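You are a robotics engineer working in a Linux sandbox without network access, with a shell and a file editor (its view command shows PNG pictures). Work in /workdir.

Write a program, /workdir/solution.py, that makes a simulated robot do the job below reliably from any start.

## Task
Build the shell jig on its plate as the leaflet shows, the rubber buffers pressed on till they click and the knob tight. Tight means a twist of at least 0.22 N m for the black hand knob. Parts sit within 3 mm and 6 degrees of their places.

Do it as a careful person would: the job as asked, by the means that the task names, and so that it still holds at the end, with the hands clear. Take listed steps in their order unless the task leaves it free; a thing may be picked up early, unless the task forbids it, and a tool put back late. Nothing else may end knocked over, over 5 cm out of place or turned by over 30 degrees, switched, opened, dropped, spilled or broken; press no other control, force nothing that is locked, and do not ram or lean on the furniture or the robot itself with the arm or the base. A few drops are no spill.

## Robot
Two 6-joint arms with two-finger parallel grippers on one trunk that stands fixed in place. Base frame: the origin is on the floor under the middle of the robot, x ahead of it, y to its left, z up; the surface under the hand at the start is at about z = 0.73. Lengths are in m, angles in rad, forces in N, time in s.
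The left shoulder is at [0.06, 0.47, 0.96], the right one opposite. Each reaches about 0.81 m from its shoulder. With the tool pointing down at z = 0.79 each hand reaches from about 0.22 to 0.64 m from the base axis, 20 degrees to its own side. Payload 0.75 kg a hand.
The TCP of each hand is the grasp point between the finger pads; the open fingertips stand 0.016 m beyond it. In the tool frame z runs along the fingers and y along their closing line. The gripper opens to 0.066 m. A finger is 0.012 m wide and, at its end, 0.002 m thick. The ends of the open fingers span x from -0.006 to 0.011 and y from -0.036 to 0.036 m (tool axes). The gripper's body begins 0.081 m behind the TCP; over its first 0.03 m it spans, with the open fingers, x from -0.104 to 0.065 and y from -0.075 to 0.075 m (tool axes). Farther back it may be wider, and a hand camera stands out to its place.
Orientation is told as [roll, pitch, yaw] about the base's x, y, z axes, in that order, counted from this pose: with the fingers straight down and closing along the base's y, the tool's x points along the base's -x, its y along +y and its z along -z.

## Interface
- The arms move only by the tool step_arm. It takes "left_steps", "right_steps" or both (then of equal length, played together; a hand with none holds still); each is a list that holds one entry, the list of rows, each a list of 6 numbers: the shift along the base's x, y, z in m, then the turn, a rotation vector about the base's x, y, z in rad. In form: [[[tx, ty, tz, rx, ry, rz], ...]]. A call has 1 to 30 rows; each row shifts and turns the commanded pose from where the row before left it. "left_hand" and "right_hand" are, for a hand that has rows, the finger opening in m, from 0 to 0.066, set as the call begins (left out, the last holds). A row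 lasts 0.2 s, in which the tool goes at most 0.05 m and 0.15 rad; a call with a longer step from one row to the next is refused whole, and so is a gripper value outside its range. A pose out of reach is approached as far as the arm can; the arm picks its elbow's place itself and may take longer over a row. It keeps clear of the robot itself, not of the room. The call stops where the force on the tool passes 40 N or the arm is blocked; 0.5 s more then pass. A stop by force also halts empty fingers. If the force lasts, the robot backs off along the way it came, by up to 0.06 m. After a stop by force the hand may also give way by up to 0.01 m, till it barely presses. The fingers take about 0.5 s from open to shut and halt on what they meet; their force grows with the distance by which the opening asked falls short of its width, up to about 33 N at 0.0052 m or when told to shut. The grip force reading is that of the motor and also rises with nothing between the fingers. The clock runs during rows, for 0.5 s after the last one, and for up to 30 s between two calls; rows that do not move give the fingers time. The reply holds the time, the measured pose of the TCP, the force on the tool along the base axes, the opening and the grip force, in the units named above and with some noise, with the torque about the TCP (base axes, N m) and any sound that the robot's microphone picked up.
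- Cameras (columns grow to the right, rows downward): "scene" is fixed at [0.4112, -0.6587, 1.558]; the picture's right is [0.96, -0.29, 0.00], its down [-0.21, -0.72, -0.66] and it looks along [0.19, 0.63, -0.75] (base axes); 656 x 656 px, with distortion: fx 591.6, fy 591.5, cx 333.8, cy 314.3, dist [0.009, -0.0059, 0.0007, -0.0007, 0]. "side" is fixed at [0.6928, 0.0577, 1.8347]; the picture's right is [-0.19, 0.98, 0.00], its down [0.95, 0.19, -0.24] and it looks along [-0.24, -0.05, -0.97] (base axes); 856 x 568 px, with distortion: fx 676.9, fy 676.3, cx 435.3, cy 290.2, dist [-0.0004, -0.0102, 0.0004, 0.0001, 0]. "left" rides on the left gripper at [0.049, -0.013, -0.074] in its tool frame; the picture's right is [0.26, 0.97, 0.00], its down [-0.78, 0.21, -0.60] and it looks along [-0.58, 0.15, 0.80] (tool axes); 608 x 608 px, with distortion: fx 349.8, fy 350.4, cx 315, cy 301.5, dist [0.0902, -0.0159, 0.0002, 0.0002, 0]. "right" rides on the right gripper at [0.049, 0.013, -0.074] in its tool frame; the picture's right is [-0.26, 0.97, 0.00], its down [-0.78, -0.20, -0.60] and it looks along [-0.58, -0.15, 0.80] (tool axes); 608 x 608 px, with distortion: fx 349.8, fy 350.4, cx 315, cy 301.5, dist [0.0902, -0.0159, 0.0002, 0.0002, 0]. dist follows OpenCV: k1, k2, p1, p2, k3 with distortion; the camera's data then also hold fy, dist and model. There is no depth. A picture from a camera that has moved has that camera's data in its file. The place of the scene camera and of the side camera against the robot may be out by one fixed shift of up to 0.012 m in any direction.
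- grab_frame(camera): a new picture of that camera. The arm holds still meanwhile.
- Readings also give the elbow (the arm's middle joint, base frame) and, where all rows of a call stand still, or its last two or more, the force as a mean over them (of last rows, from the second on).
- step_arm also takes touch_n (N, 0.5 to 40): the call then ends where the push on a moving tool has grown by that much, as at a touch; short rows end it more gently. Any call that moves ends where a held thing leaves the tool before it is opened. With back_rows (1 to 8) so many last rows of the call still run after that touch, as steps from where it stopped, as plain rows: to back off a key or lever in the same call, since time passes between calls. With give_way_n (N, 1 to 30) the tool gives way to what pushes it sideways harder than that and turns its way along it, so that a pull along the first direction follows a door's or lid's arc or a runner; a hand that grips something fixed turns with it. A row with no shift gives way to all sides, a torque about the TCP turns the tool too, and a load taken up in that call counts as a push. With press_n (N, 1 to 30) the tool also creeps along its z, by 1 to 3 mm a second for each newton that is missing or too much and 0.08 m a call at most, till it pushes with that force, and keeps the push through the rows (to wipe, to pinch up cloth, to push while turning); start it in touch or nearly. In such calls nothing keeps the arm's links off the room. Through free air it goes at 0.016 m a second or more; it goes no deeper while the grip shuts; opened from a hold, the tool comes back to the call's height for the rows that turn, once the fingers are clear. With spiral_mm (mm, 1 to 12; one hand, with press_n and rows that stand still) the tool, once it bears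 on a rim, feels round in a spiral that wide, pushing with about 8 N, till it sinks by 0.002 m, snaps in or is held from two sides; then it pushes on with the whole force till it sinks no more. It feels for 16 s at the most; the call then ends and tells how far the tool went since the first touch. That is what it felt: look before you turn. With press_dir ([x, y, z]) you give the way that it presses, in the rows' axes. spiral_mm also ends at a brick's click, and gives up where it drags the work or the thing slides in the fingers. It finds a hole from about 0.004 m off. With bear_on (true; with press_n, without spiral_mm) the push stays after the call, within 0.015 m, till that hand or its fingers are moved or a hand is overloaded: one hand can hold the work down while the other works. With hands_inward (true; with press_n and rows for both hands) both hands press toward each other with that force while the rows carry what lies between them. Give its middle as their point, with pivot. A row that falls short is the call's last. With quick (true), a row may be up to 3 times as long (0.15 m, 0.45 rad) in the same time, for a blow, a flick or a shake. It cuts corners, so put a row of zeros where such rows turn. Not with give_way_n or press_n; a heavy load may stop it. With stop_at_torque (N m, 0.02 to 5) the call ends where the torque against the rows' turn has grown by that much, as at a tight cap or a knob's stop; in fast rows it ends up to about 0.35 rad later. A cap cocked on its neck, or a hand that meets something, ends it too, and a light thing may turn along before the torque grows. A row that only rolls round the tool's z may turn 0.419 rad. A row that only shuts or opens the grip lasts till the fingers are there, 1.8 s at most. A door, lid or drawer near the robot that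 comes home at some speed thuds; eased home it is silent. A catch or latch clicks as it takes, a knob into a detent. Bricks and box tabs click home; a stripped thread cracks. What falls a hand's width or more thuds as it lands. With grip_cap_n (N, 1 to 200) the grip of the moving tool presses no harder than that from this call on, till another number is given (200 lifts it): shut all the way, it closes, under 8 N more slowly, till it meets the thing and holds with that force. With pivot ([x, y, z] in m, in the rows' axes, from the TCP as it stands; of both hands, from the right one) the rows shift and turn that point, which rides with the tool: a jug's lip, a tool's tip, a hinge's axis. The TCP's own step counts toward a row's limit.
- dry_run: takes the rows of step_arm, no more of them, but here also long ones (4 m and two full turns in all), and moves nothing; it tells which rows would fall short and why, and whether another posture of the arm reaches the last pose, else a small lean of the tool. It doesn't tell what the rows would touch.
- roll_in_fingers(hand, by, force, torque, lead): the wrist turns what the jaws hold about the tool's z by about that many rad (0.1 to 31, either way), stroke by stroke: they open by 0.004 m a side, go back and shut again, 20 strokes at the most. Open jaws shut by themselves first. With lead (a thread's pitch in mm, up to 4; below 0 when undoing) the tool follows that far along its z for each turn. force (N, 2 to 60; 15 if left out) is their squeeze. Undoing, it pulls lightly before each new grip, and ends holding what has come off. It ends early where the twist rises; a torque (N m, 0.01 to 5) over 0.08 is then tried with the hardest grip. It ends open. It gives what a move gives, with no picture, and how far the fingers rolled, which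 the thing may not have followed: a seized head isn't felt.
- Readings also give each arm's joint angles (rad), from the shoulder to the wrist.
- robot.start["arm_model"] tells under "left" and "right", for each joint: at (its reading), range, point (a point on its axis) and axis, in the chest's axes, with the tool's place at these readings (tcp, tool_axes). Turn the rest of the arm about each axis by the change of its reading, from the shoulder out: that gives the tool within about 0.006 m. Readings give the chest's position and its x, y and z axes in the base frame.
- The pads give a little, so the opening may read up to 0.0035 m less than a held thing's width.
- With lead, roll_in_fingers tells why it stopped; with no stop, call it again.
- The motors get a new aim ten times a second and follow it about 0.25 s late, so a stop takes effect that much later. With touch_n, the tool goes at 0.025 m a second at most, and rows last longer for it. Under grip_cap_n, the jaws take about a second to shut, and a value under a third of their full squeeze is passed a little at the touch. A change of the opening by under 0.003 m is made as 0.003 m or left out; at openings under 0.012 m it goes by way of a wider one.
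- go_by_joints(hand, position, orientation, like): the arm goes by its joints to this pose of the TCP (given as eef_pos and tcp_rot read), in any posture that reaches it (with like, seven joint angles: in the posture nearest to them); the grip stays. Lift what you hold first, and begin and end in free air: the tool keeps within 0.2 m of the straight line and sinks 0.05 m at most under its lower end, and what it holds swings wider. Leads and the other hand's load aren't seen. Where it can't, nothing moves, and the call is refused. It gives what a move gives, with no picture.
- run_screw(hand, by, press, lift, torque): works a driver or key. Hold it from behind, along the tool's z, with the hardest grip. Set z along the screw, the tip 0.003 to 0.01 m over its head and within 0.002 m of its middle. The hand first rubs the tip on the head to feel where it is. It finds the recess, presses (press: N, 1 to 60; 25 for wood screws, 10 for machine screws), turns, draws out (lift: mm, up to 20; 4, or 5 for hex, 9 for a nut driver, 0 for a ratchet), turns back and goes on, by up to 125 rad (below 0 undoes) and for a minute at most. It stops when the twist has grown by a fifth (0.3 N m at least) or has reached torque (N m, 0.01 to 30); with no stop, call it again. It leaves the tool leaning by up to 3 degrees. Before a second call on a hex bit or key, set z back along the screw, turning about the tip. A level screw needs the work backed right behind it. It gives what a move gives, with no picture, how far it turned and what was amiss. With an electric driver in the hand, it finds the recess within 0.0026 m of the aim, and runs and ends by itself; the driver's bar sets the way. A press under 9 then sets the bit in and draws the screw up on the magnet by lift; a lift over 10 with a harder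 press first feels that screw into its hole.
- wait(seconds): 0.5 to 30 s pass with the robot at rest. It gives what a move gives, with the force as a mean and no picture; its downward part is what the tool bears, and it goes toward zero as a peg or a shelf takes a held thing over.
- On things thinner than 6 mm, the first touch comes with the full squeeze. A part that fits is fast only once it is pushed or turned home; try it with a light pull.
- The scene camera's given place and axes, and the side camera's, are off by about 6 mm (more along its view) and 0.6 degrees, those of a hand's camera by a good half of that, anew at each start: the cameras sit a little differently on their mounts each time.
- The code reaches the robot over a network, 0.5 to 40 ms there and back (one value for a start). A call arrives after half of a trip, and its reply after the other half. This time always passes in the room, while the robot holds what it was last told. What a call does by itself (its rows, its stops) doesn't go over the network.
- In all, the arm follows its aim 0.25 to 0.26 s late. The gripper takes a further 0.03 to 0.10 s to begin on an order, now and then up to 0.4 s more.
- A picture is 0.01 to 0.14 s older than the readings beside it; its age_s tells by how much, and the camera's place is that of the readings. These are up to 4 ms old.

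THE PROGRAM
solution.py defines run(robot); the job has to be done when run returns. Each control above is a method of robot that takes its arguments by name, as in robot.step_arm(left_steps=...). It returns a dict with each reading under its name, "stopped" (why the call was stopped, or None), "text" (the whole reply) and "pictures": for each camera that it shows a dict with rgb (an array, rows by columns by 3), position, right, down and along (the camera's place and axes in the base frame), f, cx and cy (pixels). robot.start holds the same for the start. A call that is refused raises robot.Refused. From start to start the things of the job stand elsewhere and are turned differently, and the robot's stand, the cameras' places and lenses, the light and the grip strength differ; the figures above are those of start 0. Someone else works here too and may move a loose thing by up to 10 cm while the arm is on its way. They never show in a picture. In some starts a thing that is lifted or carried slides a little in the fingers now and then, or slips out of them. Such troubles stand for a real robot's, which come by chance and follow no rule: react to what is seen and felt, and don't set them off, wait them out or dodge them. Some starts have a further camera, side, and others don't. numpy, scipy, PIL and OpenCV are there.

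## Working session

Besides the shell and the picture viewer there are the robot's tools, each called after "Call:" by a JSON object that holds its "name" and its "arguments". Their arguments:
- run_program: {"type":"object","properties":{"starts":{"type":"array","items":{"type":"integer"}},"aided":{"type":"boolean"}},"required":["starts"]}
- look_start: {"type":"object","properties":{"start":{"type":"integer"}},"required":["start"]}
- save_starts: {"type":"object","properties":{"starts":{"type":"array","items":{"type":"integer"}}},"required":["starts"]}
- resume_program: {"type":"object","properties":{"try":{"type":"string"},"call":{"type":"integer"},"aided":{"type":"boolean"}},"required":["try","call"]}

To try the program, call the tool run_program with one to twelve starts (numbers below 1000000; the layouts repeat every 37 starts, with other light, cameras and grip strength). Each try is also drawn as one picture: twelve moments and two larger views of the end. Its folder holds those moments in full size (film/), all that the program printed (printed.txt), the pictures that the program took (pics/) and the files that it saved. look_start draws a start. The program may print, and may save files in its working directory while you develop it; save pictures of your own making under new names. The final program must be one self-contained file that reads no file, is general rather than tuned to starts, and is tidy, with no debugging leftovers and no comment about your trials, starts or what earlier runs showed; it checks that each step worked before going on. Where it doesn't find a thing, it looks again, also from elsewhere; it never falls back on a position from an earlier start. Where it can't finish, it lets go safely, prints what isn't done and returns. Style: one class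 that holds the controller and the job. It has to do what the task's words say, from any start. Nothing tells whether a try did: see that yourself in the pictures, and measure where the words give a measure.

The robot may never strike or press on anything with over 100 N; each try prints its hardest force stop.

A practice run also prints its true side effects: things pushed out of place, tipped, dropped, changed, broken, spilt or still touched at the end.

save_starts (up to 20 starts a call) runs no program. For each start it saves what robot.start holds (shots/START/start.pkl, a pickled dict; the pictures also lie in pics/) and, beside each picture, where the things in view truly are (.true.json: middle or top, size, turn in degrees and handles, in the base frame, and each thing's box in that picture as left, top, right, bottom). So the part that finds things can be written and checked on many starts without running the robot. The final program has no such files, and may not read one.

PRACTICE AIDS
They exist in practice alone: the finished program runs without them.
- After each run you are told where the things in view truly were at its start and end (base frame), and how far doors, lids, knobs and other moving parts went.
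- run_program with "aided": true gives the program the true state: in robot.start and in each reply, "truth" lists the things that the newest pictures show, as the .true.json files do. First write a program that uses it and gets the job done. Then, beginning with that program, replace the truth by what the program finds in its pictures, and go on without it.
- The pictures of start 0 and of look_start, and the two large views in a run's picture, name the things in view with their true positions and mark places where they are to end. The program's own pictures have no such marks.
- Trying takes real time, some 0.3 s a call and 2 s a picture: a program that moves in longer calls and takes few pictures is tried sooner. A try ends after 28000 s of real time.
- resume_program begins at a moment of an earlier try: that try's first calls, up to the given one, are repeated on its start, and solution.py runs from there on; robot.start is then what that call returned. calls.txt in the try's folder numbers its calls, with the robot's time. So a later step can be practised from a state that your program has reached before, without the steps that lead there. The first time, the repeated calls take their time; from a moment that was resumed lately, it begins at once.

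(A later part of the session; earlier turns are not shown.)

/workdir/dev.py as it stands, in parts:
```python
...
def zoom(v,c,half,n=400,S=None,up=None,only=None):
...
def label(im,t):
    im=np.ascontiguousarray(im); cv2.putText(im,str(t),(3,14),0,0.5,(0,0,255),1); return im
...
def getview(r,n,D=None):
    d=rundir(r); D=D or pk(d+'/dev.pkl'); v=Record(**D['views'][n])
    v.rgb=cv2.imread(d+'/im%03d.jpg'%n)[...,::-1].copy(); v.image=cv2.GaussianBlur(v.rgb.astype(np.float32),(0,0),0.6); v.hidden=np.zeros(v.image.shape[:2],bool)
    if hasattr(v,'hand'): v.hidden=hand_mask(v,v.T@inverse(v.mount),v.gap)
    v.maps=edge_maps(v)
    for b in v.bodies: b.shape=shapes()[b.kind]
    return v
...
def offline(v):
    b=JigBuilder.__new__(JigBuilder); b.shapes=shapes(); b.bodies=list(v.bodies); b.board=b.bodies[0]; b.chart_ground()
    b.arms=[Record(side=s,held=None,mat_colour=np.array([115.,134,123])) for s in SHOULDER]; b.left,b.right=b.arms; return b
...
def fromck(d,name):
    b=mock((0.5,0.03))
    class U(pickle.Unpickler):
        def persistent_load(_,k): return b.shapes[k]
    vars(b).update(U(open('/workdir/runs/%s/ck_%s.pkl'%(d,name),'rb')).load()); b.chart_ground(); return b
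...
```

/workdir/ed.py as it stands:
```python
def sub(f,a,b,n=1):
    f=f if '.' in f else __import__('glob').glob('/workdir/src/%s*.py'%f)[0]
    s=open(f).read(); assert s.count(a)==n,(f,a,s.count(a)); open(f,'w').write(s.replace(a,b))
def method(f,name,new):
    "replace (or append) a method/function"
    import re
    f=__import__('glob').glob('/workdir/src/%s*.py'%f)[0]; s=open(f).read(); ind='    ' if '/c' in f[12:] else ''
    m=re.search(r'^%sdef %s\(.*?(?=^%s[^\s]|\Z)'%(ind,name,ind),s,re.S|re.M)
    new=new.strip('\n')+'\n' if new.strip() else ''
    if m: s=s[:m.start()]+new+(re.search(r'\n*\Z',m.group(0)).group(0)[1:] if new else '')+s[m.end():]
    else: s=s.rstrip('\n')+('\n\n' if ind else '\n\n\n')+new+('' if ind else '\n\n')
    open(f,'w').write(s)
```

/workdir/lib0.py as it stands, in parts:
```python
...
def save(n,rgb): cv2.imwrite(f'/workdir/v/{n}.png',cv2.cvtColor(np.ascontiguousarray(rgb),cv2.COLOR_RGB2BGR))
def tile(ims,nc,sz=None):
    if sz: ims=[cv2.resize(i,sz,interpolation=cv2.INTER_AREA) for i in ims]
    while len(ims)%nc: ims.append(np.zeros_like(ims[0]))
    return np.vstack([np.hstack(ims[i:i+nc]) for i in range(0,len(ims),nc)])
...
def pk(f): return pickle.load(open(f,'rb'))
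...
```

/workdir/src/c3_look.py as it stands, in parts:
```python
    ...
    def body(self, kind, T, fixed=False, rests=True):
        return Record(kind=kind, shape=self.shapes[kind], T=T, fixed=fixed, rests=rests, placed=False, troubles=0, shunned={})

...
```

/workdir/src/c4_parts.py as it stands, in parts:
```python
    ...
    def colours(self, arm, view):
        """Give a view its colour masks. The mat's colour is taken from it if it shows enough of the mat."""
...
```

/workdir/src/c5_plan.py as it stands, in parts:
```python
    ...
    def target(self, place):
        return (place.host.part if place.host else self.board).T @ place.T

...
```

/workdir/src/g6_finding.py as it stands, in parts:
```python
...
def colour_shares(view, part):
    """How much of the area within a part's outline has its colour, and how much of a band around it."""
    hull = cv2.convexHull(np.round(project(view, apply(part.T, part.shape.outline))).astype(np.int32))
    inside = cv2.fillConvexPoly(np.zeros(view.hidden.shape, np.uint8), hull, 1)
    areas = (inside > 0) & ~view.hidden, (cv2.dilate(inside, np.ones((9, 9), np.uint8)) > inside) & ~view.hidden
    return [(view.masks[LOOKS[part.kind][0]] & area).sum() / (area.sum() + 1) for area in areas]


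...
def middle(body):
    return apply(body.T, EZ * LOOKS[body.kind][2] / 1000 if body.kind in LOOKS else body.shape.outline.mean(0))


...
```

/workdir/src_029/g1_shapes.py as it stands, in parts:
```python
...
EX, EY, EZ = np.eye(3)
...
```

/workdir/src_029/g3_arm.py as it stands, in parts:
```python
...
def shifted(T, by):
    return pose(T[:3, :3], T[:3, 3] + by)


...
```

```bash
cd /workdir && cat src/c6_handle.py src/c7_knob.py src/c8_job.py src/tail.py
```

```text
    # ------------------------------------------------------------ taking and setting
    def follow(self, view, part, usual, unusual):
        """Lay a part that is not held on its edges in a view. False if they are not there."""
        fit, _ = find_again(view, part, self.bodies, middle(part), usual, unusual)
        if fit.score > 0.38:
            part.T = fit.motion @ part.T
        return fit.score > 0.38

    def pick(self, part, hold):
        arm = hold.arm
        part.T = hold.upright
        ahead = inverse(part.T) @ hold.T @ hold.H
        away = -(part.T @ ahead)[:3, 2]
        back = self.approach(arm, part.T @ ahead, BACK_OFF * away, hold.opening)
        if not self.follow(self.look(arm), part, FOLLOWING_SPREAD[part.rests], GUESS_SPREAD[part.rests]):
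            raise RuntimeError('the %s is no longer where it was' % part.kind)
        self.arrive(arm, shifted(part.T @ ahead, back - 0.016 * away), 0.012 * away, within=0.0015)
        self.arrive(arm, part.T @ ahead, 0.014 * away, within=0.0013)
        self.set_fingers(arm, 0, grip_cap_n=hold.force)
        if not -0.0055 < arm.gap - hold.width < 0.0035:
            raise RuntimeError('the fingers did not close on the %s' % part.kind)
        pad = pose(p=apply(hold.H, PAD))
        off = twist_between(inverse(self.hand(arm)) @ part.T @ pad, inverse(hold.H) @ pad)
        arm.held, arm.grip = part, nudged(inverse(hold.H), off * (0, 1, 0, 1, 0, 1), PAD)
        arm.taken, arm.load, part.fixed = arm.grip, MASS.get(part.kind, 0.01), False
        arm.source = Record(**{**vars(hold), 'T': part.T @ ahead @ inverse(hold.H), 'gap': arm.gap})
        self.shift(arm, 0.03 * EZ)

    def observe(self, hold):
        """Find where the hand truly is, how the part sits in it, and how the rib stands that it is to go on."""
        view = self.look(hold.arm)
        if self.see_held(hold.arm, view) < (0.25 if hold.arm.held.kind in LOOKS else 0.35):
            raise RuntimeError('the %s is not to be seen in the hand' % hold.arm.held.kind)
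        if hold.host:
            peg = hold.upright[:3, 3]
            fit = align(view, [hold.host], self.bodies, peg, HOST_SPREAD, 3)
            if fit.score > 0.38:
                hold.host.T = fit.motion @ hold.host.T
                hold.T, hold.upright = (shifted(T, apply(fit.motion, peg) - peg) for T in (hold.T, hold.upright))

    def has_slid(self, arm):
        """Whether a small part has slid so far that the pads may lose it."""
        moved = twist_between(arm.grip @ arm.source.H @ pose(p=PAD), pose(p=PAD))
        return arm.held.kind in LOOKS and np.linalg.norm(moved * (0.02, 0.02, 0.02, 1, 1, 1)) > 0.0055

    def is_caught(self, hold):
        """Whether a held buffer has taken hold of its peg, which swells it."""
        arm = hold.arm
        return bool(hold.host) and (self.clicked or arm.gap > arm.source.gap + 0.0012 and self.is_centred(hold))

    def is_centred(self, hold):
        """Whether a held buffer is in line with its peg. Beside it, it can tip and seem to go down."""
        return not hold.host or np.linalg.norm((hold.arm.held.T - hold.T)[:2, 3]) < 0.0028

    def push(self, arm, point, force, steps=3):
        """Bear down at a point with a force, little by little."""
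        lead = torques(arm.side, arm.q, point, -force * EZ) / STIFFNESS
        slack = arm.q + usual_lag(arm.side, arm.q, np.sign(lead) * (np.abs(lead) > 0.002), arm.load)
        self.send(arm, [chain(arm.side, slack + lead * k / steps)[0] for k in range(1, steps + 1)], pause=2)

    def press(self, arm, point, forces):
        """Bear down at a point of the hand, harder and harder, till there is a click."""
        for force in forces:
            if not self.clicked and np.linalg.norm(self.reading[arm.side + '_contact_force']) < 32:
                self.push(arm, apply(self.hand(arm), point), force, 4)
        self.ease(arm)

    def ease(self, arm):
        """Take a push off."""
        self.send(arm, between(arm.aim, self.slack(arm), 0.02))

    def height(self, arm, target, points):
        return (apply(arm.held.T, points) - apply(target, points))[:, 2].mean()

    def lower(self, arm, target, height, points, force, short):
        """Let a held part down to a height over its target, if need be with a push. False if it stays `short` of that."""
        left = self.height(arm, target, points) - height
        if left > short:
            self.shift(arm, -left * EZ, step=0.003 + 0.03 * left)
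        for share in (0.5, 1):
            if self.height(arm, target, points) - height > short:
                self.push(arm, apply(arm.held.T, points).mean(0), share * force)
        return self.height(arm, target, points) - height <= short

    def hand_for(self, hold):
        """The hand's pose that has the held part at its place. To perch a part, the hand keeps the turn that was planned."""
        T = pose((hold.T @ hold.H @ hold.arm.grip)[:3, :3], hold.T[:3, 3]) if hold.perch else hold.T
        return T @ inverse(hold.arm.grip)

    def hover(self, hold, height):
        self.travel(hold.arm, shifted(self.hand_for(hold), height * EZ + HOVER * hold.up))
        self.observe(hold)

    def enter(self, hold, entry, depth, points):
        """Lead a held part some depth into a mouth that it meets at the height `entry`. The way in is first
        rehearsed in the air. After a miss the part is looked at anew."""
        arm, back = hold.arm, (0.01 + depth) * hold.up
        for attempt, wide in enumerate((0, 0, 0.0011, 0.0011, 0.0011, 0.002, 0.002, 0.002)):
            if self.has_slid(arm):
                raise RuntimeError('the %s has slid in the fingers' % arm.held.kind)
            aside = wide * (EX * np.cos(2.1 * attempt + (attempt > 4)) + EY * np.sin(2.1 * attempt + (attempt > 4)))
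            mouth = shifted(self.hand_for(hold), aside + entry * EZ)
            self.arrive(arm, shifted(mouth, 0.005 * hold.up), back, apply(arm.grip, points))
            self.come_in(arm, shifted(mouth, -depth * hold.up), back, apply(arm.grip, points).mean(0))
            for force in (2.5, 6):
                down = self.lower(arm, hold.T, entry - depth, points, force, depth / 2)
                if down and self.is_centred(hold) or self.is_caught(hold):
                    return
                if down or hold.perch or self.height(arm, hold.T, points) > entry - 0.001:
                    break
            self.shift(arm, HOVER * hold.up)
            self.observe(hold)
        raise RuntimeError('the %s does not go in' % arm.held.kind)

    def put(self, hold, entries, points):
        """Bring a held part over its place, lead it through the mouths on its way and let it down."""
        arm, target = hold.arm, hold.T
        self.hover(hold, max(entries, default=0))
        if not len(entries):
            self.arrive(arm, shifted(self.hand_for(hold), 0.004 * EZ), 0.012 * EZ, apply(arm.grip, points), 0.0015)
        for entry in entries:
            if entry < entries[0] - 2 * HOVER:
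                self.lower(arm, target, entry + HOVER, points, 3, 0.004)
                self.observe(hold)
            self.enter(hold, entry, min(entry, 0.005), points)
        return self.lower(arm, target, -0.001, points, 5 if len(entries) else 2, 0.001)

    def release(self, arm, opening):
        """Open the fingers and draw them back."""
        self.ease(arm)
        self.set_fingers(arm, opening)
        arm.held, arm.load = None, 0.0
        self.shift(arm, -BACK_OFF * self.hand(arm)[:3, 2])

    def perch(self, hold, points):
        """Set a buffer on a peg's tip and let it go. The finger that it then leans on stands it up, and it slides down."""
        arm, hold.T = hold.arm, shifted(hold.T, -0.001 * EZ)
        self.hover(hold, 0)
        self.enter(hold, 0.01 - PERCH, 0.01 - PERCH, points)
        self.ease(arm)
        self.set_fingers(arm, 0.025)
        arm.held, arm.load, hand = None, 0.0, self.hand(arm)
        lower = -np.sign(hand[2, 1]) * hand[:3, 1]
        beside = (apply(hand, TIP) + lower * arm.opening / 2 - hold.upright[:3, 3]) @ unit(lower * (1, 1, 0))
        inward = unit(lower * (1, 1, 0)) * (0.011 - beside) * (abs(hand[2, 1]) > 0.1)
        self.glide(arm, shifted(hand, inward + 0.006 * EZ), shifted(hand, inward + 0.016 * EZ), step=0.003)
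        self.shift(arm, -HOVER * hand[:3, 2])

    def press_home(self, part):
        """Press on a part's top with the shut fingertips of the arm that does so best, and tell which that was."""
        def top():
            return apply(part.T, part.shape.outline[:, 2].max() * EZ)

        arm, T, tip = self.fingertip_pose(part, top())
        back = self.approach(arm, T, HOVER * EZ, 0.035)
        self.follow(self.look(arm), part, SEATED_SPREAD, SEATED_SPREAD)
        self.set_fingers(arm, 0, grip_cap_n=FULL_GRIP)
        T = shifted(T, top() - apply(T, tip))
        self.arrive(arm, shifted(T, 0.005 * EZ), 0.015 * EZ, [tip], 0.001)
        self.come_in(arm, shifted(T, -0.003 * EZ), 0.015 * EZ, tip)
        self.press(arm, tip, (3, 7, 10, 13, 16) if part.kind == 'buffer' else (3, 7))
        self.glide(arm, shifted(T, back))
        self.set_fingers(arm, 0.035)
        return arm


    # ------------------------------------------------------------ the knob
    def stroke(self, hold, start, end, step=0.14):
        """Lead the hand clockwise round the stud from one angle to another, as it holds the knob on its way down.
        Tells the twist with which the knob then resists."""
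        arm = hold.arm
        hands = (shifted(hold.T, max(hold.height - PITCH * angle / (2 * np.pi), -0.0005) * EZ)
                 @ pose(turn(-EZ * angle)) @ hold.H
                 for angle in np.linspace(start, end, 2 + int(abs(end - start) / step))[1:])
        self.drive(arm, [self.joints(arm, hand) for hand in hands])
        return -np.dot(self.reading[arm.side + '_moment'], self.pose_read(arm)[:3, 2])

    def regrip(self, hold, force):
        """Let go of the knob, go back to where the strokes begin, and take it again."""
        arm, half = hold.arm, hold.angle / 2
        angle = half - wrap(half + turn_between(self.hand(arm)[:3, :3], (hold.T @ hold.H)[:3, :3])[2])
        if arm.opening == 0:
            self.ease(arm)
            self.set_fingers(arm, KNOB_OPENING)
            self.stroke(hold, angle, 0)
        self.set_fingers(arm, 0, grip_cap_n=force)
        if abs(arm.gap - hold.width) > 0.005:
            raise RuntimeError('the fingers did not close on the knob')

    def start_thread(self, hold, place):
        """Set the held knob on the stud, and turn it under a light push till a light pull no longer lifts it."""
        arm = hold.arm
        self.hover(hold, place.entries[0])
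        self.enter(hold, place.entries[0], 0.0035, place.points)
        hold.H = inverse(arm.grip)
        for _ in range(6):
            self.push(arm, arm.held.T[:3, 3], 3)
            hold.height = self.height(arm, hold.T, place.points) - 0.003
            self.stroke(hold, 0, hold.angle, 0.1)
            hold.height = self.height(arm, hold.T, place.points)
            self.push(arm, arm.held.T[:3, 3], -3)
            if self.height(arm, hold.T, place.points) < hold.height + 0.002:
                return self.release(arm, KNOB_OPENING)
            self.lower(arm, hold.T, hold.height, place.points, 3, 0.001)
            self.regrip(hold, FULL_GRIP)
        raise RuntimeError("the knob's thread does not take")

    def wind(self, hold, force, angle, step, twist):
        """Take the knob anew and turn it by an angle, step by step. True as soon as it resists with the twist."""
        self.regrip(hold, force)
        for start in np.arange(0, angle - step / 2, step):
            if self.stroke(hold, start, start + step) > twist:
                return True
        hold.height -= PITCH * angle / (2 * np.pi)
        return False

    def tighten(self, place):
        """Run the knob down in a grip that slips before the thread is strained, then draw it tight slowly.
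        Tells which arm has done so."""
        knob = place.part
        hold = min(self.strokes(knob, self.target(place)).values(), key=lambda hold: hold.cost, default=None)
        if hold is None:
            raise RuntimeError('no hand can turn the knob')
        arm, hold.height = hold.arm, self.misfit(knob, place)[1]
        hand = shifted(hold.T @ hold.H, hold.height * EZ)
        self.approach(arm, hand, -BACK_OFF * hand[:3, 2], KNOB_OPENING)
        self.look(arm)
        self.arrive(arm, hand, -0.015 * hand[:3, 2], within=0.0013)
        for _ in range(50):
            if (self.wind(hold, SLIPPING_GRIP, hold.angle, 3 * KNOB_STEP, SEATED_TWIST)
                    and self.wind(hold, FULL_GRIP, 0.6, 0.025, TIGHT_TWIST)):
                self.release(arm, KNOB_OPENING)
                knob.T = shifted(knob.T, -self.misfit(knob, place)[1] * EZ)
                return arm
        raise RuntimeError('the knob does not get tight')
    # ------------------------------------------------------------ the job
    def prepare(self):
        """Find how the cameras sit, where the board is, how the arms err and where the small parts lie."""
        for arm in self.arms:
            self.find_mount(arm)
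        for arm in self.arms:
            self.command(arm, self.park_pose(arm))
        first = self.robot.start['pictures']
        self.find_board([make_view(first[camera]) for camera in CAMERAS if camera in first] + [self.picture('scene')])
        for arm in self.arms:
            self.calibrate(arm)

    def set_down(self, hold, points):
        """Put the held part on the mat, and see how it has come to lie."""
        part = hold.arm.held
        self.put(hold, (), points)
        self.release(hold.arm, hold.opening)
        part.T, part.rests = shifted(hold.T, (part.T - hold.T)[:3, 3] * (1, 1, 0)), True
        if not self.follow(self.look(hold.arm), part, FOLLOWING_SPREAD[True], GUESS_SPREAD[True]):
            raise RuntimeError('the %s did not stay where it was put' % part.kind)

    def carry(self, part, goals):
        """Take a part, by way of as many stops on the mat as it needs, till it is held as one of the goals asks."""
        goals = [(goal, self.holds_at(part, goal)) for goal in goals]
        for _ in range(5):
            take, place, hold = self.next_move(part, goals)
            self.pick(part, take)
            if any(place is goal for goal, _ in goals):
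                return hold
            self.set_down(hold, place.points)
        raise RuntimeError('the %s does not come to lie as it should' % part.kind)

    def clear_site(self):
        """Move aside the loose parts that the jig would bury or hide from the hands."""
        for part in self.loose():
            if self.lies_in(BUILDING_SITE, part) and self.examine(part):
                stops = self.stops(part, False)
                self.set_down(self.carry(part, stops), stops[0].points)

    def choose(self, kind):
        """The part of a kind that is next: the nearest rib in the rack, or the loose part with the most room."""
        if kind not in LOOKS:
            rib = next(body for body in self.bodies if body.kind == kind and not body.placed)
            views = (self.look_at(middle(rib), 0.26, slant) for slant in range(3))
            if rib.fixed or any(view and self.follow(view, rib, FOLLOWING_SPREAD[True], RACKED_SPREAD) for view in views):
                return rib
            raise RuntimeError('the %s is not in the rack' % kind)
        for _ in range(4):
            if kind in self.lost or not self.loose(kind):
                self.seek([kind], self.lost.pop(kind, None), 1 if self.loose(kind) else 3)
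            for part in sorted(self.loose(kind), key=lambda part: (part.troubles, -self.elbow_room(part)))[:1]:
                if self.examine(part):
                    return part
                self.lost[kind] = middle(part)
        raise RuntimeError('no %s is to be found' % kind)

    def elbow_room(self, part):
        return min((np.linalg.norm(middle(part) - middle(other)) for other in self.loose() if other is not part), default=1)

    def likest(self, T, kind, other):
        """Of the poses that make no difference from T for a kind of part, the one turned most like another."""
        return min((T @ like for like in likenesses(kind)), key=lambda T: np.abs(T - other)[:3, :3].sum())

    def misfit(self, part, place):
        """How far a part is beside its place and above it, and how much it leans."""
        target = self.target(place)
        T = self.likest(part.T, part.kind, target)
        off = apply(T, place.points) - apply(target, place.points)
        return np.linalg.norm(off[:, :2], axis=1).max(), off[:, 2].max(), np.arccos(min(T[2, 2], 1))

    def insert(self, hold, place):
        """Put the held part in its place and let go of it."""
        if place.kind == 'knob':
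            return self.start_thread(hold, place)
        if hold.perch:
            return self.perch(hold, place.points)
        self.put(hold, place.entries, place.points)
        if place.kind == 'buffer':
            self.press(hold.arm, PAD, (8, 11))
        self.release(hold.arm, hold.opening)

    def bring(self, place):
        """Fetch a part and put it in its place, and tell which arm did. After a trouble on the way in, the part
        is drawn out again, unless it is caught there or has left the hand right over its place."""
        part = self.choose(place.kind)
        part.troubles += 1
        hold = self.carry(part, [place])
        arm, self.clicked = hold.arm, False
        try:
            self.insert(hold, place)
        except RuntimeError:
            beside, above, _ = self.misfit(part, place)
            threaded = place.kind == 'knob' and above < place.entries[0] - 0.002
            if arm.held and arm.gap > SHUT and not threaded and not self.is_caught(hold):
                self.shift(arm, max(place.entries[0] + 0.01 - above, 0) * hold.up * (beside < 0.01))
                raise
            if beside > 0.004:
                raise
            self.release(arm, hold.opening)
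        if place.kind != 'knob':
            part.T = shifted(self.target(place), 0.002 * EZ * (place.kind == 'buffer' and not self.clicked))
        place.part, part.placed = part, True
        return arm

    def sits(self, arm, place):
        """Look, if need be from more sides, whether the part that was put in a place is all the way down.
        A buffer that hangs askew on its peg counts as there, since a push sets it straight."""
        part, unusual = place.part, TURNED_SPREAD if place.kind == 'knob' else GUESS_SPREAD[False]
        believed, askew = part.T, False
        for k in range(3):
            view = self.look_at(middle(part), 0.16, k - 1) if k or not arm else self.look(arm)
            askew |= bool(view and place.host) and colour_shares(view, part)[0] > 0.6
            if view and self.follow(view, part, SEATED_SPREAD, unusual):
                beside, above, lean = self.misfit(part, place)
                if beside < 0.003 and lean < 0.6 and above < place.entries[0]:
                    return above < 0.002 and lean < 0.07
                part.T = believed
        if not askew:
            place.part, part.placed = None, False
            self.lose(part)
            raise RuntimeError('the %s is not in its place' % part.kind)
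        part.T = shifted(self.target(place), PERCH * EZ)
        return False

    def fill(self, place):
        """Bring a part to its place and see that it is home: a buffer once it has clicked, the knob once it is tight."""
        arm = None if place.part else self.bring(place)
        for pushes in range(4):
            if pushes:
                arm = self.tighten(place) if place.kind == 'knob' else self.press_home(place.part)
            fast = {'buffer': self.clicked, 'knob': pushes > 0}.get(place.kind, True)
            place.done = place.kind == 'buffer' and fast or self.sits(arm, place) and fast
            if place.done:
                place.part.fixed = place.kind not in LOOKS
                return
        raise RuntimeError('the %s does not go home' % place.kind)

    # ------------------------------------------------------------ troubles
    def lose(self, part):
        """Note that a part has to be looked for."""
        if part.kind in LOOKS:
            self.forget(part)
            self.lost[part.kind] = middle(part)

    def put_back(self, arm):
        """Put a held part back where it was taken."""
        part, hold = arm.held, arm.source
        if part.kind in LOOKS:
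            return self.set_down(hold, np.array([LOOKS[part.kind][2] * EZ]) / 1000)
        foot = part.shape.outline[:, 2].min()
        self.put(hold, [RACK_HIGH / 1000], np.array([(-0.045, 0, foot), (0.045, 0, foot)]))
        self.release(arm, hold.opening)
        part.T = hold.T

    def recover(self):
        """Put back what is still held, by feel if it can't be made out, note what is lost, and get the hands clear."""
        for arm in self.arms:
            with suppress(RuntimeError):
                if arm.held and arm.gap > SHUT:
                    self.put_back(arm)
            with suppress(RuntimeError):
                if arm.held and arm.gap > SHUT:
                    self.travel(arm, shifted(arm.source.T @ arm.source.H, 2 * HOVER * EZ))
                    self.glide(arm, arm.source.T @ arm.source.H, step=0.003)
            part, arm.held = arm.held, None
            if part:
                self.lose(part)
                part.T = arm.source.T
            if arm.opening == 0:
                self.release(arm, min(arm.gap + 0.012, OPEN))
            self.settle(arm)

    def persist(self, step, *arguments, tries=5):
        """Do a step, and do it anew after a trouble."""
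        for left in reversed(range(tries)):
            try:
                return step(*arguments)
            except RuntimeError as trouble:
                print('Trouble:', trouble)
                self.recover()
                if not left:
                    raise

    def build(self):
        try:
            self.prepare()
            self.persist(self.seek, list(LOOKS), None, 2)
            with suppress(RuntimeError):
                self.persist(self.clear_site)
            for place in self.places:
                self.persist(self.fill, place)
        except (RuntimeError, self.robot.Refused) as trouble:
            print('Gave up:', trouble)
        for arm in self.arms:
            with suppress(RuntimeError, self.robot.Refused):
                self.park(arm)
        left = [place.kind for place in self.places if not place.done]
        print('Not done: ' + ', '.join(left) if left else 'The jig is built and its knob is tight.')


def run(robot):
    JigBuilder(robot).build()
```

```bash
cd /workdir && cat harness.py dev.py build.py lg.sh e6.py
```

```text
import sys,pickle,time,traceback,copy
np.set_printoptions(linewidth=200,suppress=True)
KINDS={'long rib':'long rib','low cross rib':'low rib','tall cross rib':'tall rib','stop post':'post','heel pin':'pin','brass sleeve':'sleeve','clamp strap':'strap','rubber buffer':'buffer','black hand knob':'knob'}
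LOG=open('log.txt','w'); CAP=4500
def log(*a): print(*a,file=LOG,flush=True)
class Spy:
    def __init__(s,r): s.r=r; s.start=r.start; s.Refused=r.Refused; s.n=0; s.np=0; s.log=[]; s.truth=r.start.get('truth'); s.t0=time.time(); s.tr=0; s.start0=s.truth
    def __getattr__(s,name):
        f=getattr(s.r,name)
        def g(**k):
            if time.time()-s.t0>CAP: raise SystemError('time cap')
            t=time.time(); x=f(**k); s.tr+=time.time()-t; s.n+=1
            if name=='grab_frame': s.np+=1; s.pic=x['pictures'][k['camera']]
            if x.get('truth'): s.truth=x['truth']
            s.log.append((name,k,{a:b for a,b in x.items() if a not in('pictures','truth')}))
            if x.get('stopped'): log('   STOPPED',s.n,x['stopped'])
            for l in x.get('text','').split('\n'):
                if any(w in l.lower() for w in('sound','microphone','click','thud','heard')): log('   SOUND',s.n,l)
            return x
        return g
def mm(v): return str((np.array(v)*1000).round(1).tolist()).replace(',','')
def showh(h,b):
    T=h.T@h.H; R=T[:3,:3]
    return '%s cost %.1f pad %s rel %.0f lean %.0f skew %.0f cam %s open %.0f q %s%s'%(h.arm.side,h.cost,mm(apply(h.H,PAD)),np.degrees(np.arccos(-h.H[2,2])),np.degrees(np.arccos(-R[2,2])),np.degrees(np.arcsin(R[2,1])),'under' if R[2,0]<=0 else 'over',h.opening*1000,b.joints(h.arm,T).round(2),' perch'*bool(h.perch))
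def light(b):
    return Record(**{k:(v.copy() if isinstance(v,np.ndarray) else v) for k,v in vars(b).items() if k!='shape'})
def tilt(T): return np.degrees(np.arccos(np.clip(T[2,2],-1,1)))
def boxc(part): return apply(part.T,(part.shape.outline.max(0)+part.shape.outline.min(0))/2)
class Dev(JigBuilder):
    def __init__(s,robot):
        super().__init__(Spy(robot)); s.views=[]; s.drives=[]
        lo=[t['centre'] for t in s.robot.start0 or [] if t['name']=='tall cross rib']
        s.O=np.array([lo[0][0]+0.01,lo[0][1]-0.259,0.742]) if lo else None
    def p(s,*a): log('[%d %.0fs]'%(s.robot.n,time.time()-s.robot.t0),*a)
    def picture(s,camera):
        v=super().picture(camera); v.n=len(s.views); v.cam=camera; v.call=s.robot.n; v.truth=s.robot.truth; s.flush(); s.views.append(v)
        cv2.imwrite('im%03d.jpg'%v.n,s.robot.pic['rgb'][...,::-1],[cv2.IMWRITE_JPEG_QUALITY,97,cv2.IMWRITE_JPEG_SAMPLING_FACTOR,cv2.IMWRITE_JPEG_SAMPLING_FACTOR_444]); return v
    def flush(s):
        if s.views and not hasattr(s.views[-1],'bodies'): s.note(s.views[-1])
        for v in s.views[:-2]: v.image=v.masks=v.maps=v.hidden=None
    def note(s,v):
        v.bodies=[light(b) for b in s.bodies]
        for a in s.arms:
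            if a.side==v.cam and a.mount is not None: v.hand=s.hand(a); v.gap=a.gap; v.q=a.q.copy(); v.load=a.load; v.mount=a.mount; v.grip=a.grip; v.taken=a.taken
    def look(s,arm):
        T=s.hand(arm); v=super().look(arm); d=twist_between(s.hand(arm),T); s.p('look',arm.side,'im',v.n,'score %.2f'%v.score,'corr',mm(d)); return v
    def see_held(s,arm,view):
        g=arm.grip.copy(); r=super().see_held(arm,view); s.p('  held','%.2f'%r,'grip',mm(twist_between(arm.grip@pose(p=apply(inverse(g),PAD)),g@pose(p=apply(inverse(g),PAD)))),s.desc(arm.held),s.tr(arm.held)); return r
    def tr(s,part):
        th=[t for t in (s.robot.truth or []) if KINDS.get(t['name'])==part.kind]
        if not th or s.O is None: return ''
        c=apply(inverse(s.board.T),boxc(part)); t=min(th,key=lambda t:np.linalg.norm(t['centre']-s.O-c))
        return 'TRUE %s tilt %s'%(mm(t['centre']-s.O),t['tilt'])
    def desc(s,part): return '%s %s tilt %.0f'%(part.kind,mm(apply(inverse(s.board.T),boxc(part))),tilt(part.T))
    def follow(s,view,part,*a):
        T=part.T.copy(); r=super().follow(view,part,*a); s.p('  follow',r,mm(twist_between(part.T,T)),s.desc(part),s.tr(part)); return r
    def examine(s,part):
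        r=super().examine(part); s.p('examine',r,s.desc(part),'rests',part.rests,s.tr(part)); return r
    def seek(s,*a,**k):
        s.p('seek',a[0]); super().seek(*a,**k); s.p('sought; missing',s.missing())
        for p in s.loose(None if len(a[0])>1 else a[0][0]): log('     ',s.desc(p),'%.2f'%p.score)
    def next_move(s,part,goals):
        t=time.time(); r=super().next_move(part,goals); s.p('PLAN %.0fs'%(time.time()-t),s.desc(part),'\n     take',showh(r[0],s),'\n     put ',showh(r[2],s),'at',mm(apply(inverse(s.board.T),r[2].T[:3,3])),'tilt %.0f'%tilt(r[2].T)); return r
    def pick(s,part,hold):
        try: super().pick(part,hold)
        finally: s.p('picked',part.kind,'gap',hold.arm.gap)
    def push(s,arm,point,force,*a):
        T=s.hand(arm); super().push(arm,point,force,*a); s.p('    push',force,'moved',mm(twist_between(s.hand(arm),T)),'F',s.reading[arm.side+'_contact_force'],'gap',arm.gap)
    def lower(s,arm,target,height,points,*a,**k):
        n=s.robot.n; r=super().lower(arm,target,height,points,*a,**k); s.p('  lower to',mm(height),r,'calls',s.robot.n-n,'off',mm(twist_between(arm.held.T,shifted(target,height*EZ)))); return r
    def send(s,arm,*a,**k):
        s.flush(); return super().send(arm,*a,**k)
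    def drive(s,arm,path,**k):
        q0=arm.q.copy(); super().drive(arm,path,**k)
        s.drives.append(Record(side=arm.side,n=s.robot.n,q0=q0,goal=path[-1],q=arm.q.copy(),aim=joints_for(arm.side,arm.aim),trim=arm.trim.copy(),way=arm.way,load=arm.load,k=k,rows=len(path),F=s.reading[arm.side+'_contact_force'],M=s.reading[arm.side+'_moment']))
    def arrive(s,arm,T,*a,**k):
        n=s.robot.n; super().arrive(arm,T,*a,**k); s.p('  arrive',s.robot.n-n,'to',mm(twist_between(s.hand(arm),T)))
    def fill(s,pl):
        k=[p is pl for p in s.places].index(True); s.p('=== PLACE',k,pl.kind)
        super().fill(pl); s.checkpoint('p%d'%k)
    def recover(s):
        e=sys.exc_info()[1]; s.p('!!! TROUBLE',e,[f.name for f in traceback.extract_tb(e.__traceback__) if f.name!='persist'][::1][-9:] if e else ''); super().recover(); s.p('recovered')
    def sits(s,arm,pl):
        r=super().sits(arm,pl); s.p('  sits',r,mm(s.misfit(pl.part,pl))); return r
    def stroke(s,hold,a,e,*k,**o):
        r=super().stroke(hold,a,e,*k,**o)
        if e>a: s.tw=getattr(s,'tw','')+' %.2f/%.1f'%(r,hold.arm.gap*1000)
        return r
    def wind(s,hold,*a):
        s.tw=''; r=super().wind(hold,*a); s.p('  wind',mm(hold.height),a[0],r,s.tw); return r
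    def observe(s,hold):
        T=hold.T; super().observe(hold)
        if hold.host: s.p('  peg moved',mm(hold.T[:3,3]-T[:3,3]))
    def dump(s):
        s.flush()
        pickle.dump(dict(views=[{k:x for k,x in vars(v).items() if k not in('image','hidden','masks','maps')} for v in s.views],drives=s.drives,log=s.robot.log,errors=[a.error for a in s.arms]),open('dev.pkl','wb'))
        print('real %.0f s, of it robot %.0f s, calls %d, pictures %d, sim %.0f s'%(time.time()-s.robot.t0,s.robot.tr,s.robot.n,s.robot.np,s.reading['time_s']),'MB',__import__('resource').getrusage(0).ru_maxrss//1024)
    def checkpoint(s,name):
        st={k:v for k,v in vars(s).items() if k not in('robot','shapes','grips','map','views','drives','reading','ground')}
        class P(pickle.Pickler):
            def persistent_id(_,o): return next((k for k,x in s.shapes.items() if x is o),None)
        with open('ck_%s.pkl'%name,'wb') as f: P(f).dump(st)
        s.p('CHECKPOINT',name)
    def restore(s):
        import io,base64,zlib
        class U(pickle.Unpickler):
            def persistent_load(_,k): return s.shapes[k]
        sts=[U(io.BytesIO(zlib.decompress(base64.b64decode(d)))).load() for d in CKS]
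        st=min(sts,key=lambda st:sum(np.abs(a.q-c.q).sum() for a,c in zip(st['arms'],s.arms)))
        log('restore',sum(np.abs(a.q-c.q).sum() for a,c in zip(st['arms'],s.arms)))
        vars(s).update(st); s.chart_ground()
        s.read(s.robot.start)
def run(robot):
    b=Dev(robot)
    try: main(b)
    except Exception as e: traceback.print_exc(file=LOG); print('EXC',repr(e))
    b.dump()
import pickle,glob,time,sys
import build
exec(build.core())
from lib0 import save,tile,pk,load,truth
np.set_printoptions(linewidth=200,suppress=True)
def mm(v): return (np.array(v)*1000).round(1)
def readq(r,h): return np.array(r[h+'_joint angles'])[[0,1,3,4,5,6]]*MIRROR[h]
def zoom(v,c,half,n=400,S=None,up=None,only=None):
    "virtual camera from the same eye looking at c; half = half width (m) at c"
    z=unit(c-v.T[:3,3]); u=EZ if up is None else np.array(up,float); x=unit(np.cross(z,u)); y=np.cross(z,x)
    g=(np.arange(n)+0.5-n/2)/(n/2)*half; P=c+g[None,:,None]*x+g[:,None,None]*y
    uv=project(v,P.reshape(-1,3)).reshape(n,n,2).astype(np.float32)
    im=np.clip(cv2.remap(v.image,uv[...,0],uv[...,1],cv2.INTER_CUBIC),0,255).astype(np.uint8)
    d=np.linalg.norm(c-v.T[:3,3])
    for b in only or S or []:
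        k=visible_edges(v,b,S,2); Q=apply(b.T,b.shape.point[k])-v.T[:3,3]
        for q in Q:
            u=np.array([q@x,q@y])/(q@z)*d/half*n/2+n/2-0.5
            if abs(u-n/2).max()<n/2: cv2.circle(im,tuple((u*16).astype(int)),14,(255,0,0),-1,cv2.LINE_AA,4)
    return im
def label(im,t):
    im=np.ascontiguousarray(im); cv2.putText(im,str(t),(3,14),0,0.5,(0,0,255),1); return im
_K={}
def shapes():
    if not _K: _K.update(kit_shapes())
    return _K
def rundir(r): return sorted(glob.glob('/workdir/runs/%03d_*'%r))[0] if isinstance(r,int) else r
def getview(r,n,D=None):
    d=rundir(r); D=D or pk(d+'/dev.pkl'); v=Record(**D['views'][n])
    v.rgb=cv2.imread(d+'/im%03d.jpg'%n)[...,::-1].copy(); v.image=cv2.GaussianBlur(v.rgb.astype(np.float32),(0,0),0.6); v.hidden=np.zeros(v.image.shape[:2],bool)
    if hasattr(v,'hand'): v.hidden=hand_mask(v,v.T@inverse(v.mount),v.gap)
    v.maps=edge_maps(v)
    for b in v.bodies: b.shape=shapes()[b.kind]
    return v
def overlay(v,S=None,sc=1):
    S=S or v.bodies; im=cv2.resize(np.clip(v.image,0,255).astype(np.uint8),None,fx=sc,fy=sc,interpolation=cv2.INTER_CUBIC)
    for b in S:
        k=visible_edges(v,b,S,4)
        if not len(k): continue
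        P=apply(b.T,b.shape.point[k]); off,_,tr=match_edges(v,P,b.shape.tangent[k]@b.T[:3,:3].T,1)
        for u,t in zip(project(v,P),tr): cv2.circle(im,tuple((((u+0.5)*sc-0.5)*16).astype(int)),14,(0,90,255) if t>0.3 else (255,0,0),-1,cv2.LINE_AA,4)
    return label(im[::-1,::-1].copy() if getattr(v,'cam','') in SHOULDER else im,getattr(v,'n',''))
def offline(v):
    b=JigBuilder.__new__(JigBuilder); b.shapes=shapes(); b.bodies=list(v.bodies); b.board=b.bodies[0]; b.chart_ground()
    b.arms=[Record(side=s,held=None,mat_colour=np.array([115.,134,123])) for s in SHOULDER]; b.left,b.right=b.arms; return b
def mock(O):
    class R: start=load(0)
    b=JigBuilder(R); b.lay_out(pose(p=(O[0],O[1],0.742))); b.chart_ground(); return b
def show(h,b):
    T=h.T@h.H; R=T[:3,:3]; pad=mm(apply(h.H,PAD))
    return '%s cost %.1f pad %s lean %.0f skew %.0f cam %s heading %.0f open %.0f q %s'%(h.arm.side,h.cost,pad,np.degrees(np.arccos(-R[2,2])),np.degrees(np.arcsin(R[2,1])),'under' if R[2,0]<=0 else 'over',np.degrees(np.arctan2(-R[1,0],-R[0,0])),h.opening*1000,b.joints(h.arm,T).round(2))
def built(O,n=5):
    b=mock(O); b.bodies=[b.board]
    for pl in b.places[:n]:
        pl.part=b.body(pl.kind,b.target(pl),fixed=True); pl.part.placed=True; b.bodies.append(pl.part)
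    return b
def fromck(d,name):
    b=mock((0.5,0.03))
    class U(pickle.Unpickler):
        def persistent_load(_,k): return b.shapes[k]
    vars(b).update(U(open('/workdir/runs/%s/ck_%s.pkl'%(d,name),'rb')).load()); b.chart_ground(); return b
def loc(b,p): return mm(apply(inverse(b.board.T),middle(p)))
#!/usr/bin/env python3
import sys,glob,os,base64,zlib
os.chdir('/workdir')
def core(): return ''.join(open(f).read() for f in ['src/head.py']+sorted(glob.glob('src/g*.py'))+sorted(glob.glob('src/c*.py')))
if __name__=='__main__':
    s=core()
    if len(sys.argv)>1: s+='\n\n'+open('harness.py').read()+'\n'+open(sys.argv[1]).read()+'\nCKS=%r\n'%[base64.b64encode(zlib.compress(open(f,'rb').read())).decode() for f in sys.argv[2:]]
    else: s+=open('src/tail.py').read()
    open('solution.py','w').write(s); compile(s,'solution.py','exec'); print(len(s.splitlines()),'lines')
#!/bin/bash
# lg.sh run start [tail n]
grep -v '^  File\|^    [a-z~^]\|^Traceback\|^               ' $(ls -d runs/$1_start$2)/log.txt | cut -c1-${W:-190} | tail -${3:-30}
def main(b): b.build()
```

```bash
cd /workdir && cat sh.py; grep -n "PLACE\|TROUBLE\|im 4[0-9] " runs/029_start150/log.txt | cut -c1-200 | head -40; cat p7.py | head -40
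```

```text
# sh.py rundir list-of-views [scale]
from dev import *
r=[d for d in sorted(glob.glob('runs/*')) if d.endswith(sys.argv[1])][-1] if not sys.argv[1].startswith('runs') else sys.argv[1]
D=pk(r+'/dev.pkl'); ns=eval(sys.argv[2]); ns=[n if n>=0 else len(D['views'])+n for n in ns]
ims=[overlay(getview(r,n,D)) for n in ns]; sz=int(sys.argv[3]) if len(sys.argv)>3 else 608
save('a',tile(ims,min(len(ims),1900//sz),(sz,sz)))
49:[62 376s] === PLACE 0 long rib
69:[85 473s] === PLACE 1 long rib
89:[105 563s] === PLACE 2 tall rib
113:[128 716s] === PLACE 3 low rib
136:[150 826s] === PLACE 4 low rib
150:[165 916s] look left im 40 score 0.72 corr [-0.1 1.5 -0.4 -0.4 0.1 -0.0]
155:[175 953s] look left im 41 score 0.69 corr [-0.6 1.9 -0.7 -0.3 -0.3 0.2]
159:[175 954s] === PLACE 5 buffer
160:[179 966s] look left im 42 score 0.65 corr [-1.2 -0.4 -0.4 -0.3 -1.0 0.6]
165:[182 1006s] look left im 43 score 0.64 corr [-0.1 -0.1 -1.1 -0.4 -1.0 0.8]
170:[189 1027s] look left im 44 score 0.72 corr [-0.1 1.0 -1.2 -0.1 -0.1 0.4]
180:[202 1075s] look left im 45 score 0.70 corr [-0.5 0.6 -1.5 -0.0 0.2 0.6]
186:[211 1095s] look left im 46 score 0.73 corr [-0.7 0.0 -0.5 0.7 0.1 0.4]
188:[216 1109s] look right im 47 score 0.61 corr [2.7 -0.5 -1.9 1.1 -0.9 0.2]
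190:[216 1110s] !!! TROUBLE the buffer is not in its place ['fill', 'fill', 'sits', 'sits']
192:[218 1111s] === PLACE 5 buffer
194:[220 1117s] look right im 48 score 0.68 corr [1.6 -1.7 -1.5 -0.2 -0.5 -0.0]
195:[226 1139s] look left im 49 score 0.66 corr [0.8 1.5 0.1 -1.9 1.0 -1.5]
244:[302 1550s] !!! TROUBLE the left hand does not come to its place ['fill', 'fill', 'bring', 'insert', 'perch', 'enter', 'arrive', 'arrive']
247:[307 1563s] === PLACE 5 buffer
272:[351 1765s] !!! TROUBLE there is no way to get at the buffer ['fill', 'fill', 'bring', 'carry', 'next_move', 'next_move']
274:[353 1770s] === PLACE 5 buffer
300:[385 1904s] === PLACE 6 buffer
342:[437 2107s] === PLACE 7 buffer
370:[474 2236s] === PLACE 8 buffer
391:[501 2330s] === PLACE 9 buffer
395:[506 2346s] !!! TROUBLE there is no way to get at the buffer ['fill', 'fill', 'bring', 'carry', 'next_move', 'next_move']
397:[508 2349s] === PLACE 9 buffer
401:[512 2365s] !!! TROUBLE there is no way to get at the buffer ['fill', 'fill', 'bring', 'carry', 'next_move', 'next_move']
403:[514 2368s] === PLACE 9 buffer
406:[516 2379s] !!! TROUBLE there is no way to get at the buffer ['fill', 'fill', 'bring', 'carry', 'next_move', 'next_move']
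408:[518 2382s] === PLACE 9 buffer
413:[524 2406s] !!! TROUBLE there is no way to get at the buffer ['fill', 'fill', 'bring', 'carry', 'next_move', 'next_move']
415:[526 2409s] === PLACE 9 buffer
420:[532 2433s] !!! TROUBLE there is no way to get at the buffer ['fill', 'fill', 'bring', 'carry', 'next_move', 'next_move']
from ed import *
method('g7','face_grips','''
def face_grips(rib, leans, step):
    """Grips on a rib's faces: best deep within its outline and near its middle, with the palm well clear of it."""
    solid = rib.solids[0][1]
    face = np.pad(np.uint8(solid.grid[len(solid.grid) // 2]), 60)
    whole = np.maximum.accumulate(cv2.morphologyEx(face, cv2.MORPH_CLOSE, np.ones((1, 35)))[::-1])[::-1]
    on_face, deep, clear = (ndimage.distance_transform_edt(mask) * solid.size * 1000 for mask in (face, whole, 1 - whole))

    def at(image, points):
        return ndimage.map_coordinates(image, 60 + ((points[:, ::2] - solid.low[:2]) / solid.size).T[::-1], order=0, mode='nearest')

    pads = np.array([(x, 0, z) for x in range(-72, 73, step) for z in range(36, 120, 8)])
    palm = np.vstack([points[np.abs(points[:, 1]) < 0.012] for points in PALM])
    found = [grip(R, pad, abs(pad[0]) / 20 + 3 * (17 / depth) ** 2 - 1.5, RIB_THICK)
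             for pad, edge, depth in zip(pads, at(on_face, pads / 1000), at(deep, pads / 1000)) if edge > 6.5 and 14 < depth < 46
             for R in leaning(leans)]
    for way in found:
        way.cost += 25 / max(at(clear, apply(way.H, palm)).min(), 1)
    return [way for way in found if way.cost < 8]
''')
# a buffer askew on its peg
method('c8','sits','''
    def sits(self, arm, place):
        """Look, if need be from more sides, whether the part that was put in a place is all the way down.
        A buffer that hangs askew on its peg counts as there, since a push sets it straight."""
        part, unusual = place.part, TURNED_SPREAD if place.kind == 'knob' else GUESS_SPREAD[False]
        believed, askew = part.T, False
        for k in range(3):
            view = self.look_at(middle(part), 0.16, k - 1) if k or not arm else self.look(arm)
            askew |= bool(view and place.host) and colour_shares(view, part)[0] > 0.6
            if view and self.follow(view, part, SEATED_SPREAD, unusual):
                beside, above, lean = self.misfit(part, place)
                if beside < 0.003 and lean < 0.6 and above < place.entries[0]:
                    return above < 0.002 and lean < 0.07
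                part.T = believed
        if not askew:
            place.part, part.placed = None, False
            self.lose(part)
            raise RuntimeError('the %s is not in its place' % part.kind)
```

```bash
cd /workdir && sed -n 170,195p runs/029_start150/log.txt | cut -c1-220; cat > t.py <<'E'
from dev import *
ims=[]
for r,ns,k in (('runs/029_start150',(45,46,47,48),5),):
    D=pk(r+'/dev.pkl')
    b=fromck(r[5:],'p4')
    for n in ns:
        v=getview(r,n,D); o=offline(v); o.colours(o.left,v)
        part=b.body('buffer',b.target(b.places[k]))
        print(n,[colour_shares(v,Record(**{**vars(part),'T':shifted(part.T,h*EZ)})) for h in (0,0.002,0.005,0.008)])
        ims.append(label(zoom(v,middle(part),0.03,400,S=[part]),n))
save('a',tile(ims,4,(400,400)))
E
python3 t.py
```

```text
[189 1027s] look left im 44 score 0.72 corr [-0.1 1.0 -1.2 -0.1 -0.1 0.4]
[189 1029s]   held 0.58 grip [0.7 -12.1 -0.0 -0.8 0.1 0.8] buffer [63.1 -58.7 119.5] tilt 2 TRUE [62.0 -58.0 119.0] tilt 3
[189 1029s]   peg moved [0.3 0.1 0.1]
[193 1044s]   arrive 4 to [0.8 0.5 -0.7 0.5 0.9 -0.2]
[196 1057s]     push 1.25 moved [-6.8 2.9 1.8 0.3 -0.1 -0.3] F [2.9, -2.5, 7.9] gap 0.0163
[197 1061s]     push 2.5 moved [-6.1 0.4 2.9 0.0 0.5 -0.1] F [12.9, -13.2, 11.9] gap 0.0163
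[197 1061s]   lower to 0.0 False calls 3 off [-36.6 -20.4 5.1 2.9 -1.8 2.7]
[199 1066s]     push 3.0 moved [-2.8 -2.1 -8.3 -0.4 -0.1 0.0] F [12.8, -13.3, 12.6] gap 0.0163
[200 1070s]     push 6 moved [-1.4 -0.2 -6.8 -0.1 -0.0 -0.1] F [15.4, -14.3, 19.8] gap 0.0163
[200 1070s]   lower to 0.0 False calls 3 off [-46.8 -29.4 -4.7 2.9 -2.9 2.5]
[202 1075s] look left im 45 score 0.70 corr [-0.5 0.6 -1.5 -0.0 0.2 0.6]
[202 1076s]   held 0.56 grip [-2.7 98.5 1.7 -0.9 0.4 1.5] buffer [63.1 -64.5 119.6] tilt 5 TRUE [61.0 -64.0 120.0] tilt 12
[202 1077s]   peg moved [0.1 -0.2 0.1]
[203 1080s]   arrive 1 to [0.3 1.3 -1.4 -0.1 0.2 -0.5]
[206 1088s]     push 1.25 moved [-6.3 -3.2 -0.6 1.0 -0.7 -1.4] F [13.3, -14.2, 9.4] gap 0.0163
[206 1088s]   lower to 0.0 True calls 2 off [23.4 59.7 -2.4 2.7 -2.8 1.7]
[211 1095s] look left im 46 score 0.73 corr [-0.7 0.0 -0.5 0.7 0.1 0.4]
[211 1096s]   follow False [0.0 0.0 0.0 0.0 0.0 0.0] buffer [56.3 -62.2 97.0] tilt 1 TRUE [60.0 -64.0 100.0] tilt 39
[216 1109s] look right im 47 score 0.61 corr [2.7 -0.5 -1.9 1.1 -0.9 0.2]
[216 1110s]   follow True [125.4 210.6 28.2 4.5 2.2 0.6] buffer [62.6 -61.0 97.3] tilt 14 TRUE [60.0 -64.0 100.0] tilt 39
[216 1110s] !!! TROUBLE the buffer is not in its place ['fill', 'fill', 'sits', 'sits']
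[218 1111s] recovered
[218 1111s] === PLACE 5 buffer
[218 1111s] seek ['buffer']
[220 1117s] look right im 48 score 0.68 corr [1.6 -1.7 -1.5 -0.2 -0.5 -0.0]
[226 1139s] look left im 49 score 0.66 corr [0.8 1.5 0.1 -1.9 1.0 -1.5]
45 [[np.float64(0.0), np.float64(0.044282881692002646)], [np.float64(0.013869188337273443), np.float64(0.11439842209072978)], [np.float64(0.06476603656647041), np.float64(0.17527795945062133)], [np.float64(0.13324154811075417), np.float64(0.21535458685751463)]]
46 [[np.float64(0.19385499557913352), np.float64(0.2529092319627618)], [np.float64(0.24617402710975075), np.float64(0.26137239784117194)], [np.float64(0.32580855220316907), np.float64(0.25212027756360833)], [np.float64(0.4085510688836104), np.float64(0.07662835249042145)]]
47 [[np.float64(0.58271497162811), np.float64(0.28013029315960913)], [np.float64(0.6107296137339056), np.float64(0.28094725511302476)], [np.float64(0.6499361973628244), np.float64(0.24865446716899892)], [np.float64(0.6281131279020684), np.float64(0.2852529601722282)]]
48 [[np.float64(0.5435259692757864), np.float64(0.27801418439716313)], [np.float64(0.5875542691751086), np.float64(0.2801664355062413)], [np.float64(0.6228932584269663), np.float64(0.22523744911804613)], [np.float64(0.5797799174690509), np.float64(0.2727272727272727)]]
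```

View /workdir/v/a.png

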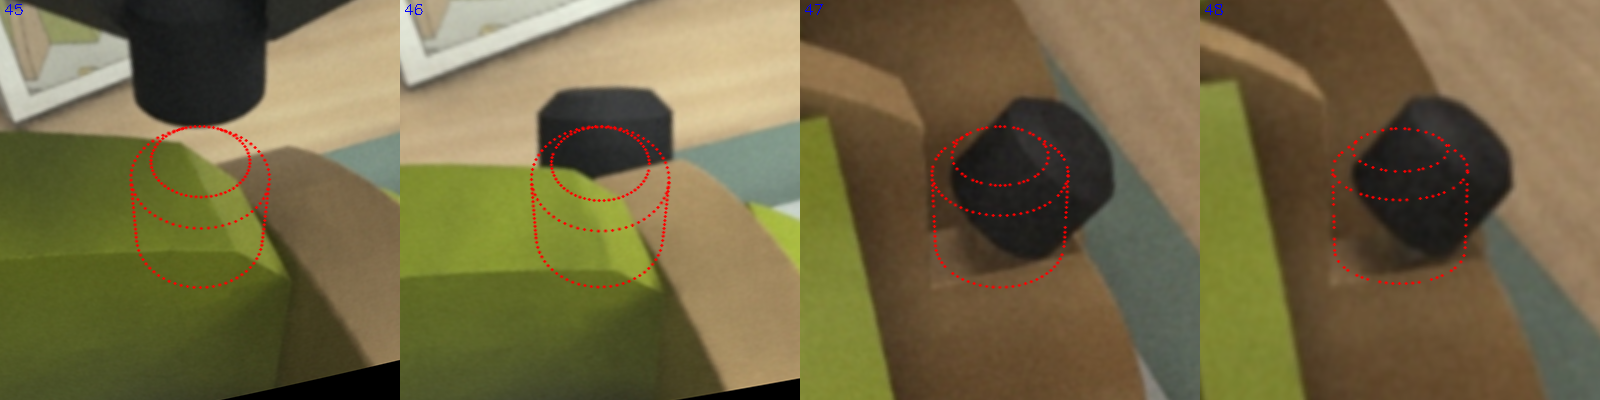

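```bash
cd /workdir && python3 - <<'E'
from ed import *
sub('c8','colour_shares(view, part)[0] > 0.6','colour_shares(view, part)[0] > 0.4')
E
./build.py e6.py && python3 -m pyflakes solution.py | head; python3 - <<'E'
for l in (2,14,24,27,31,5,17,10): print(l,[l+37*k for k in range(5,8)])
E
```

```text
2049 lines
2 [187, 224, 261]
14 [199, 236, 273]
24 [209, 246, 283]
27 [212, 249, 286]
31 [216, 253, 290]
5 [190, 227, 264]
17 [202, 239, 276]
10 [195, 232, 269]
python3.13: No module named pyflakes
```

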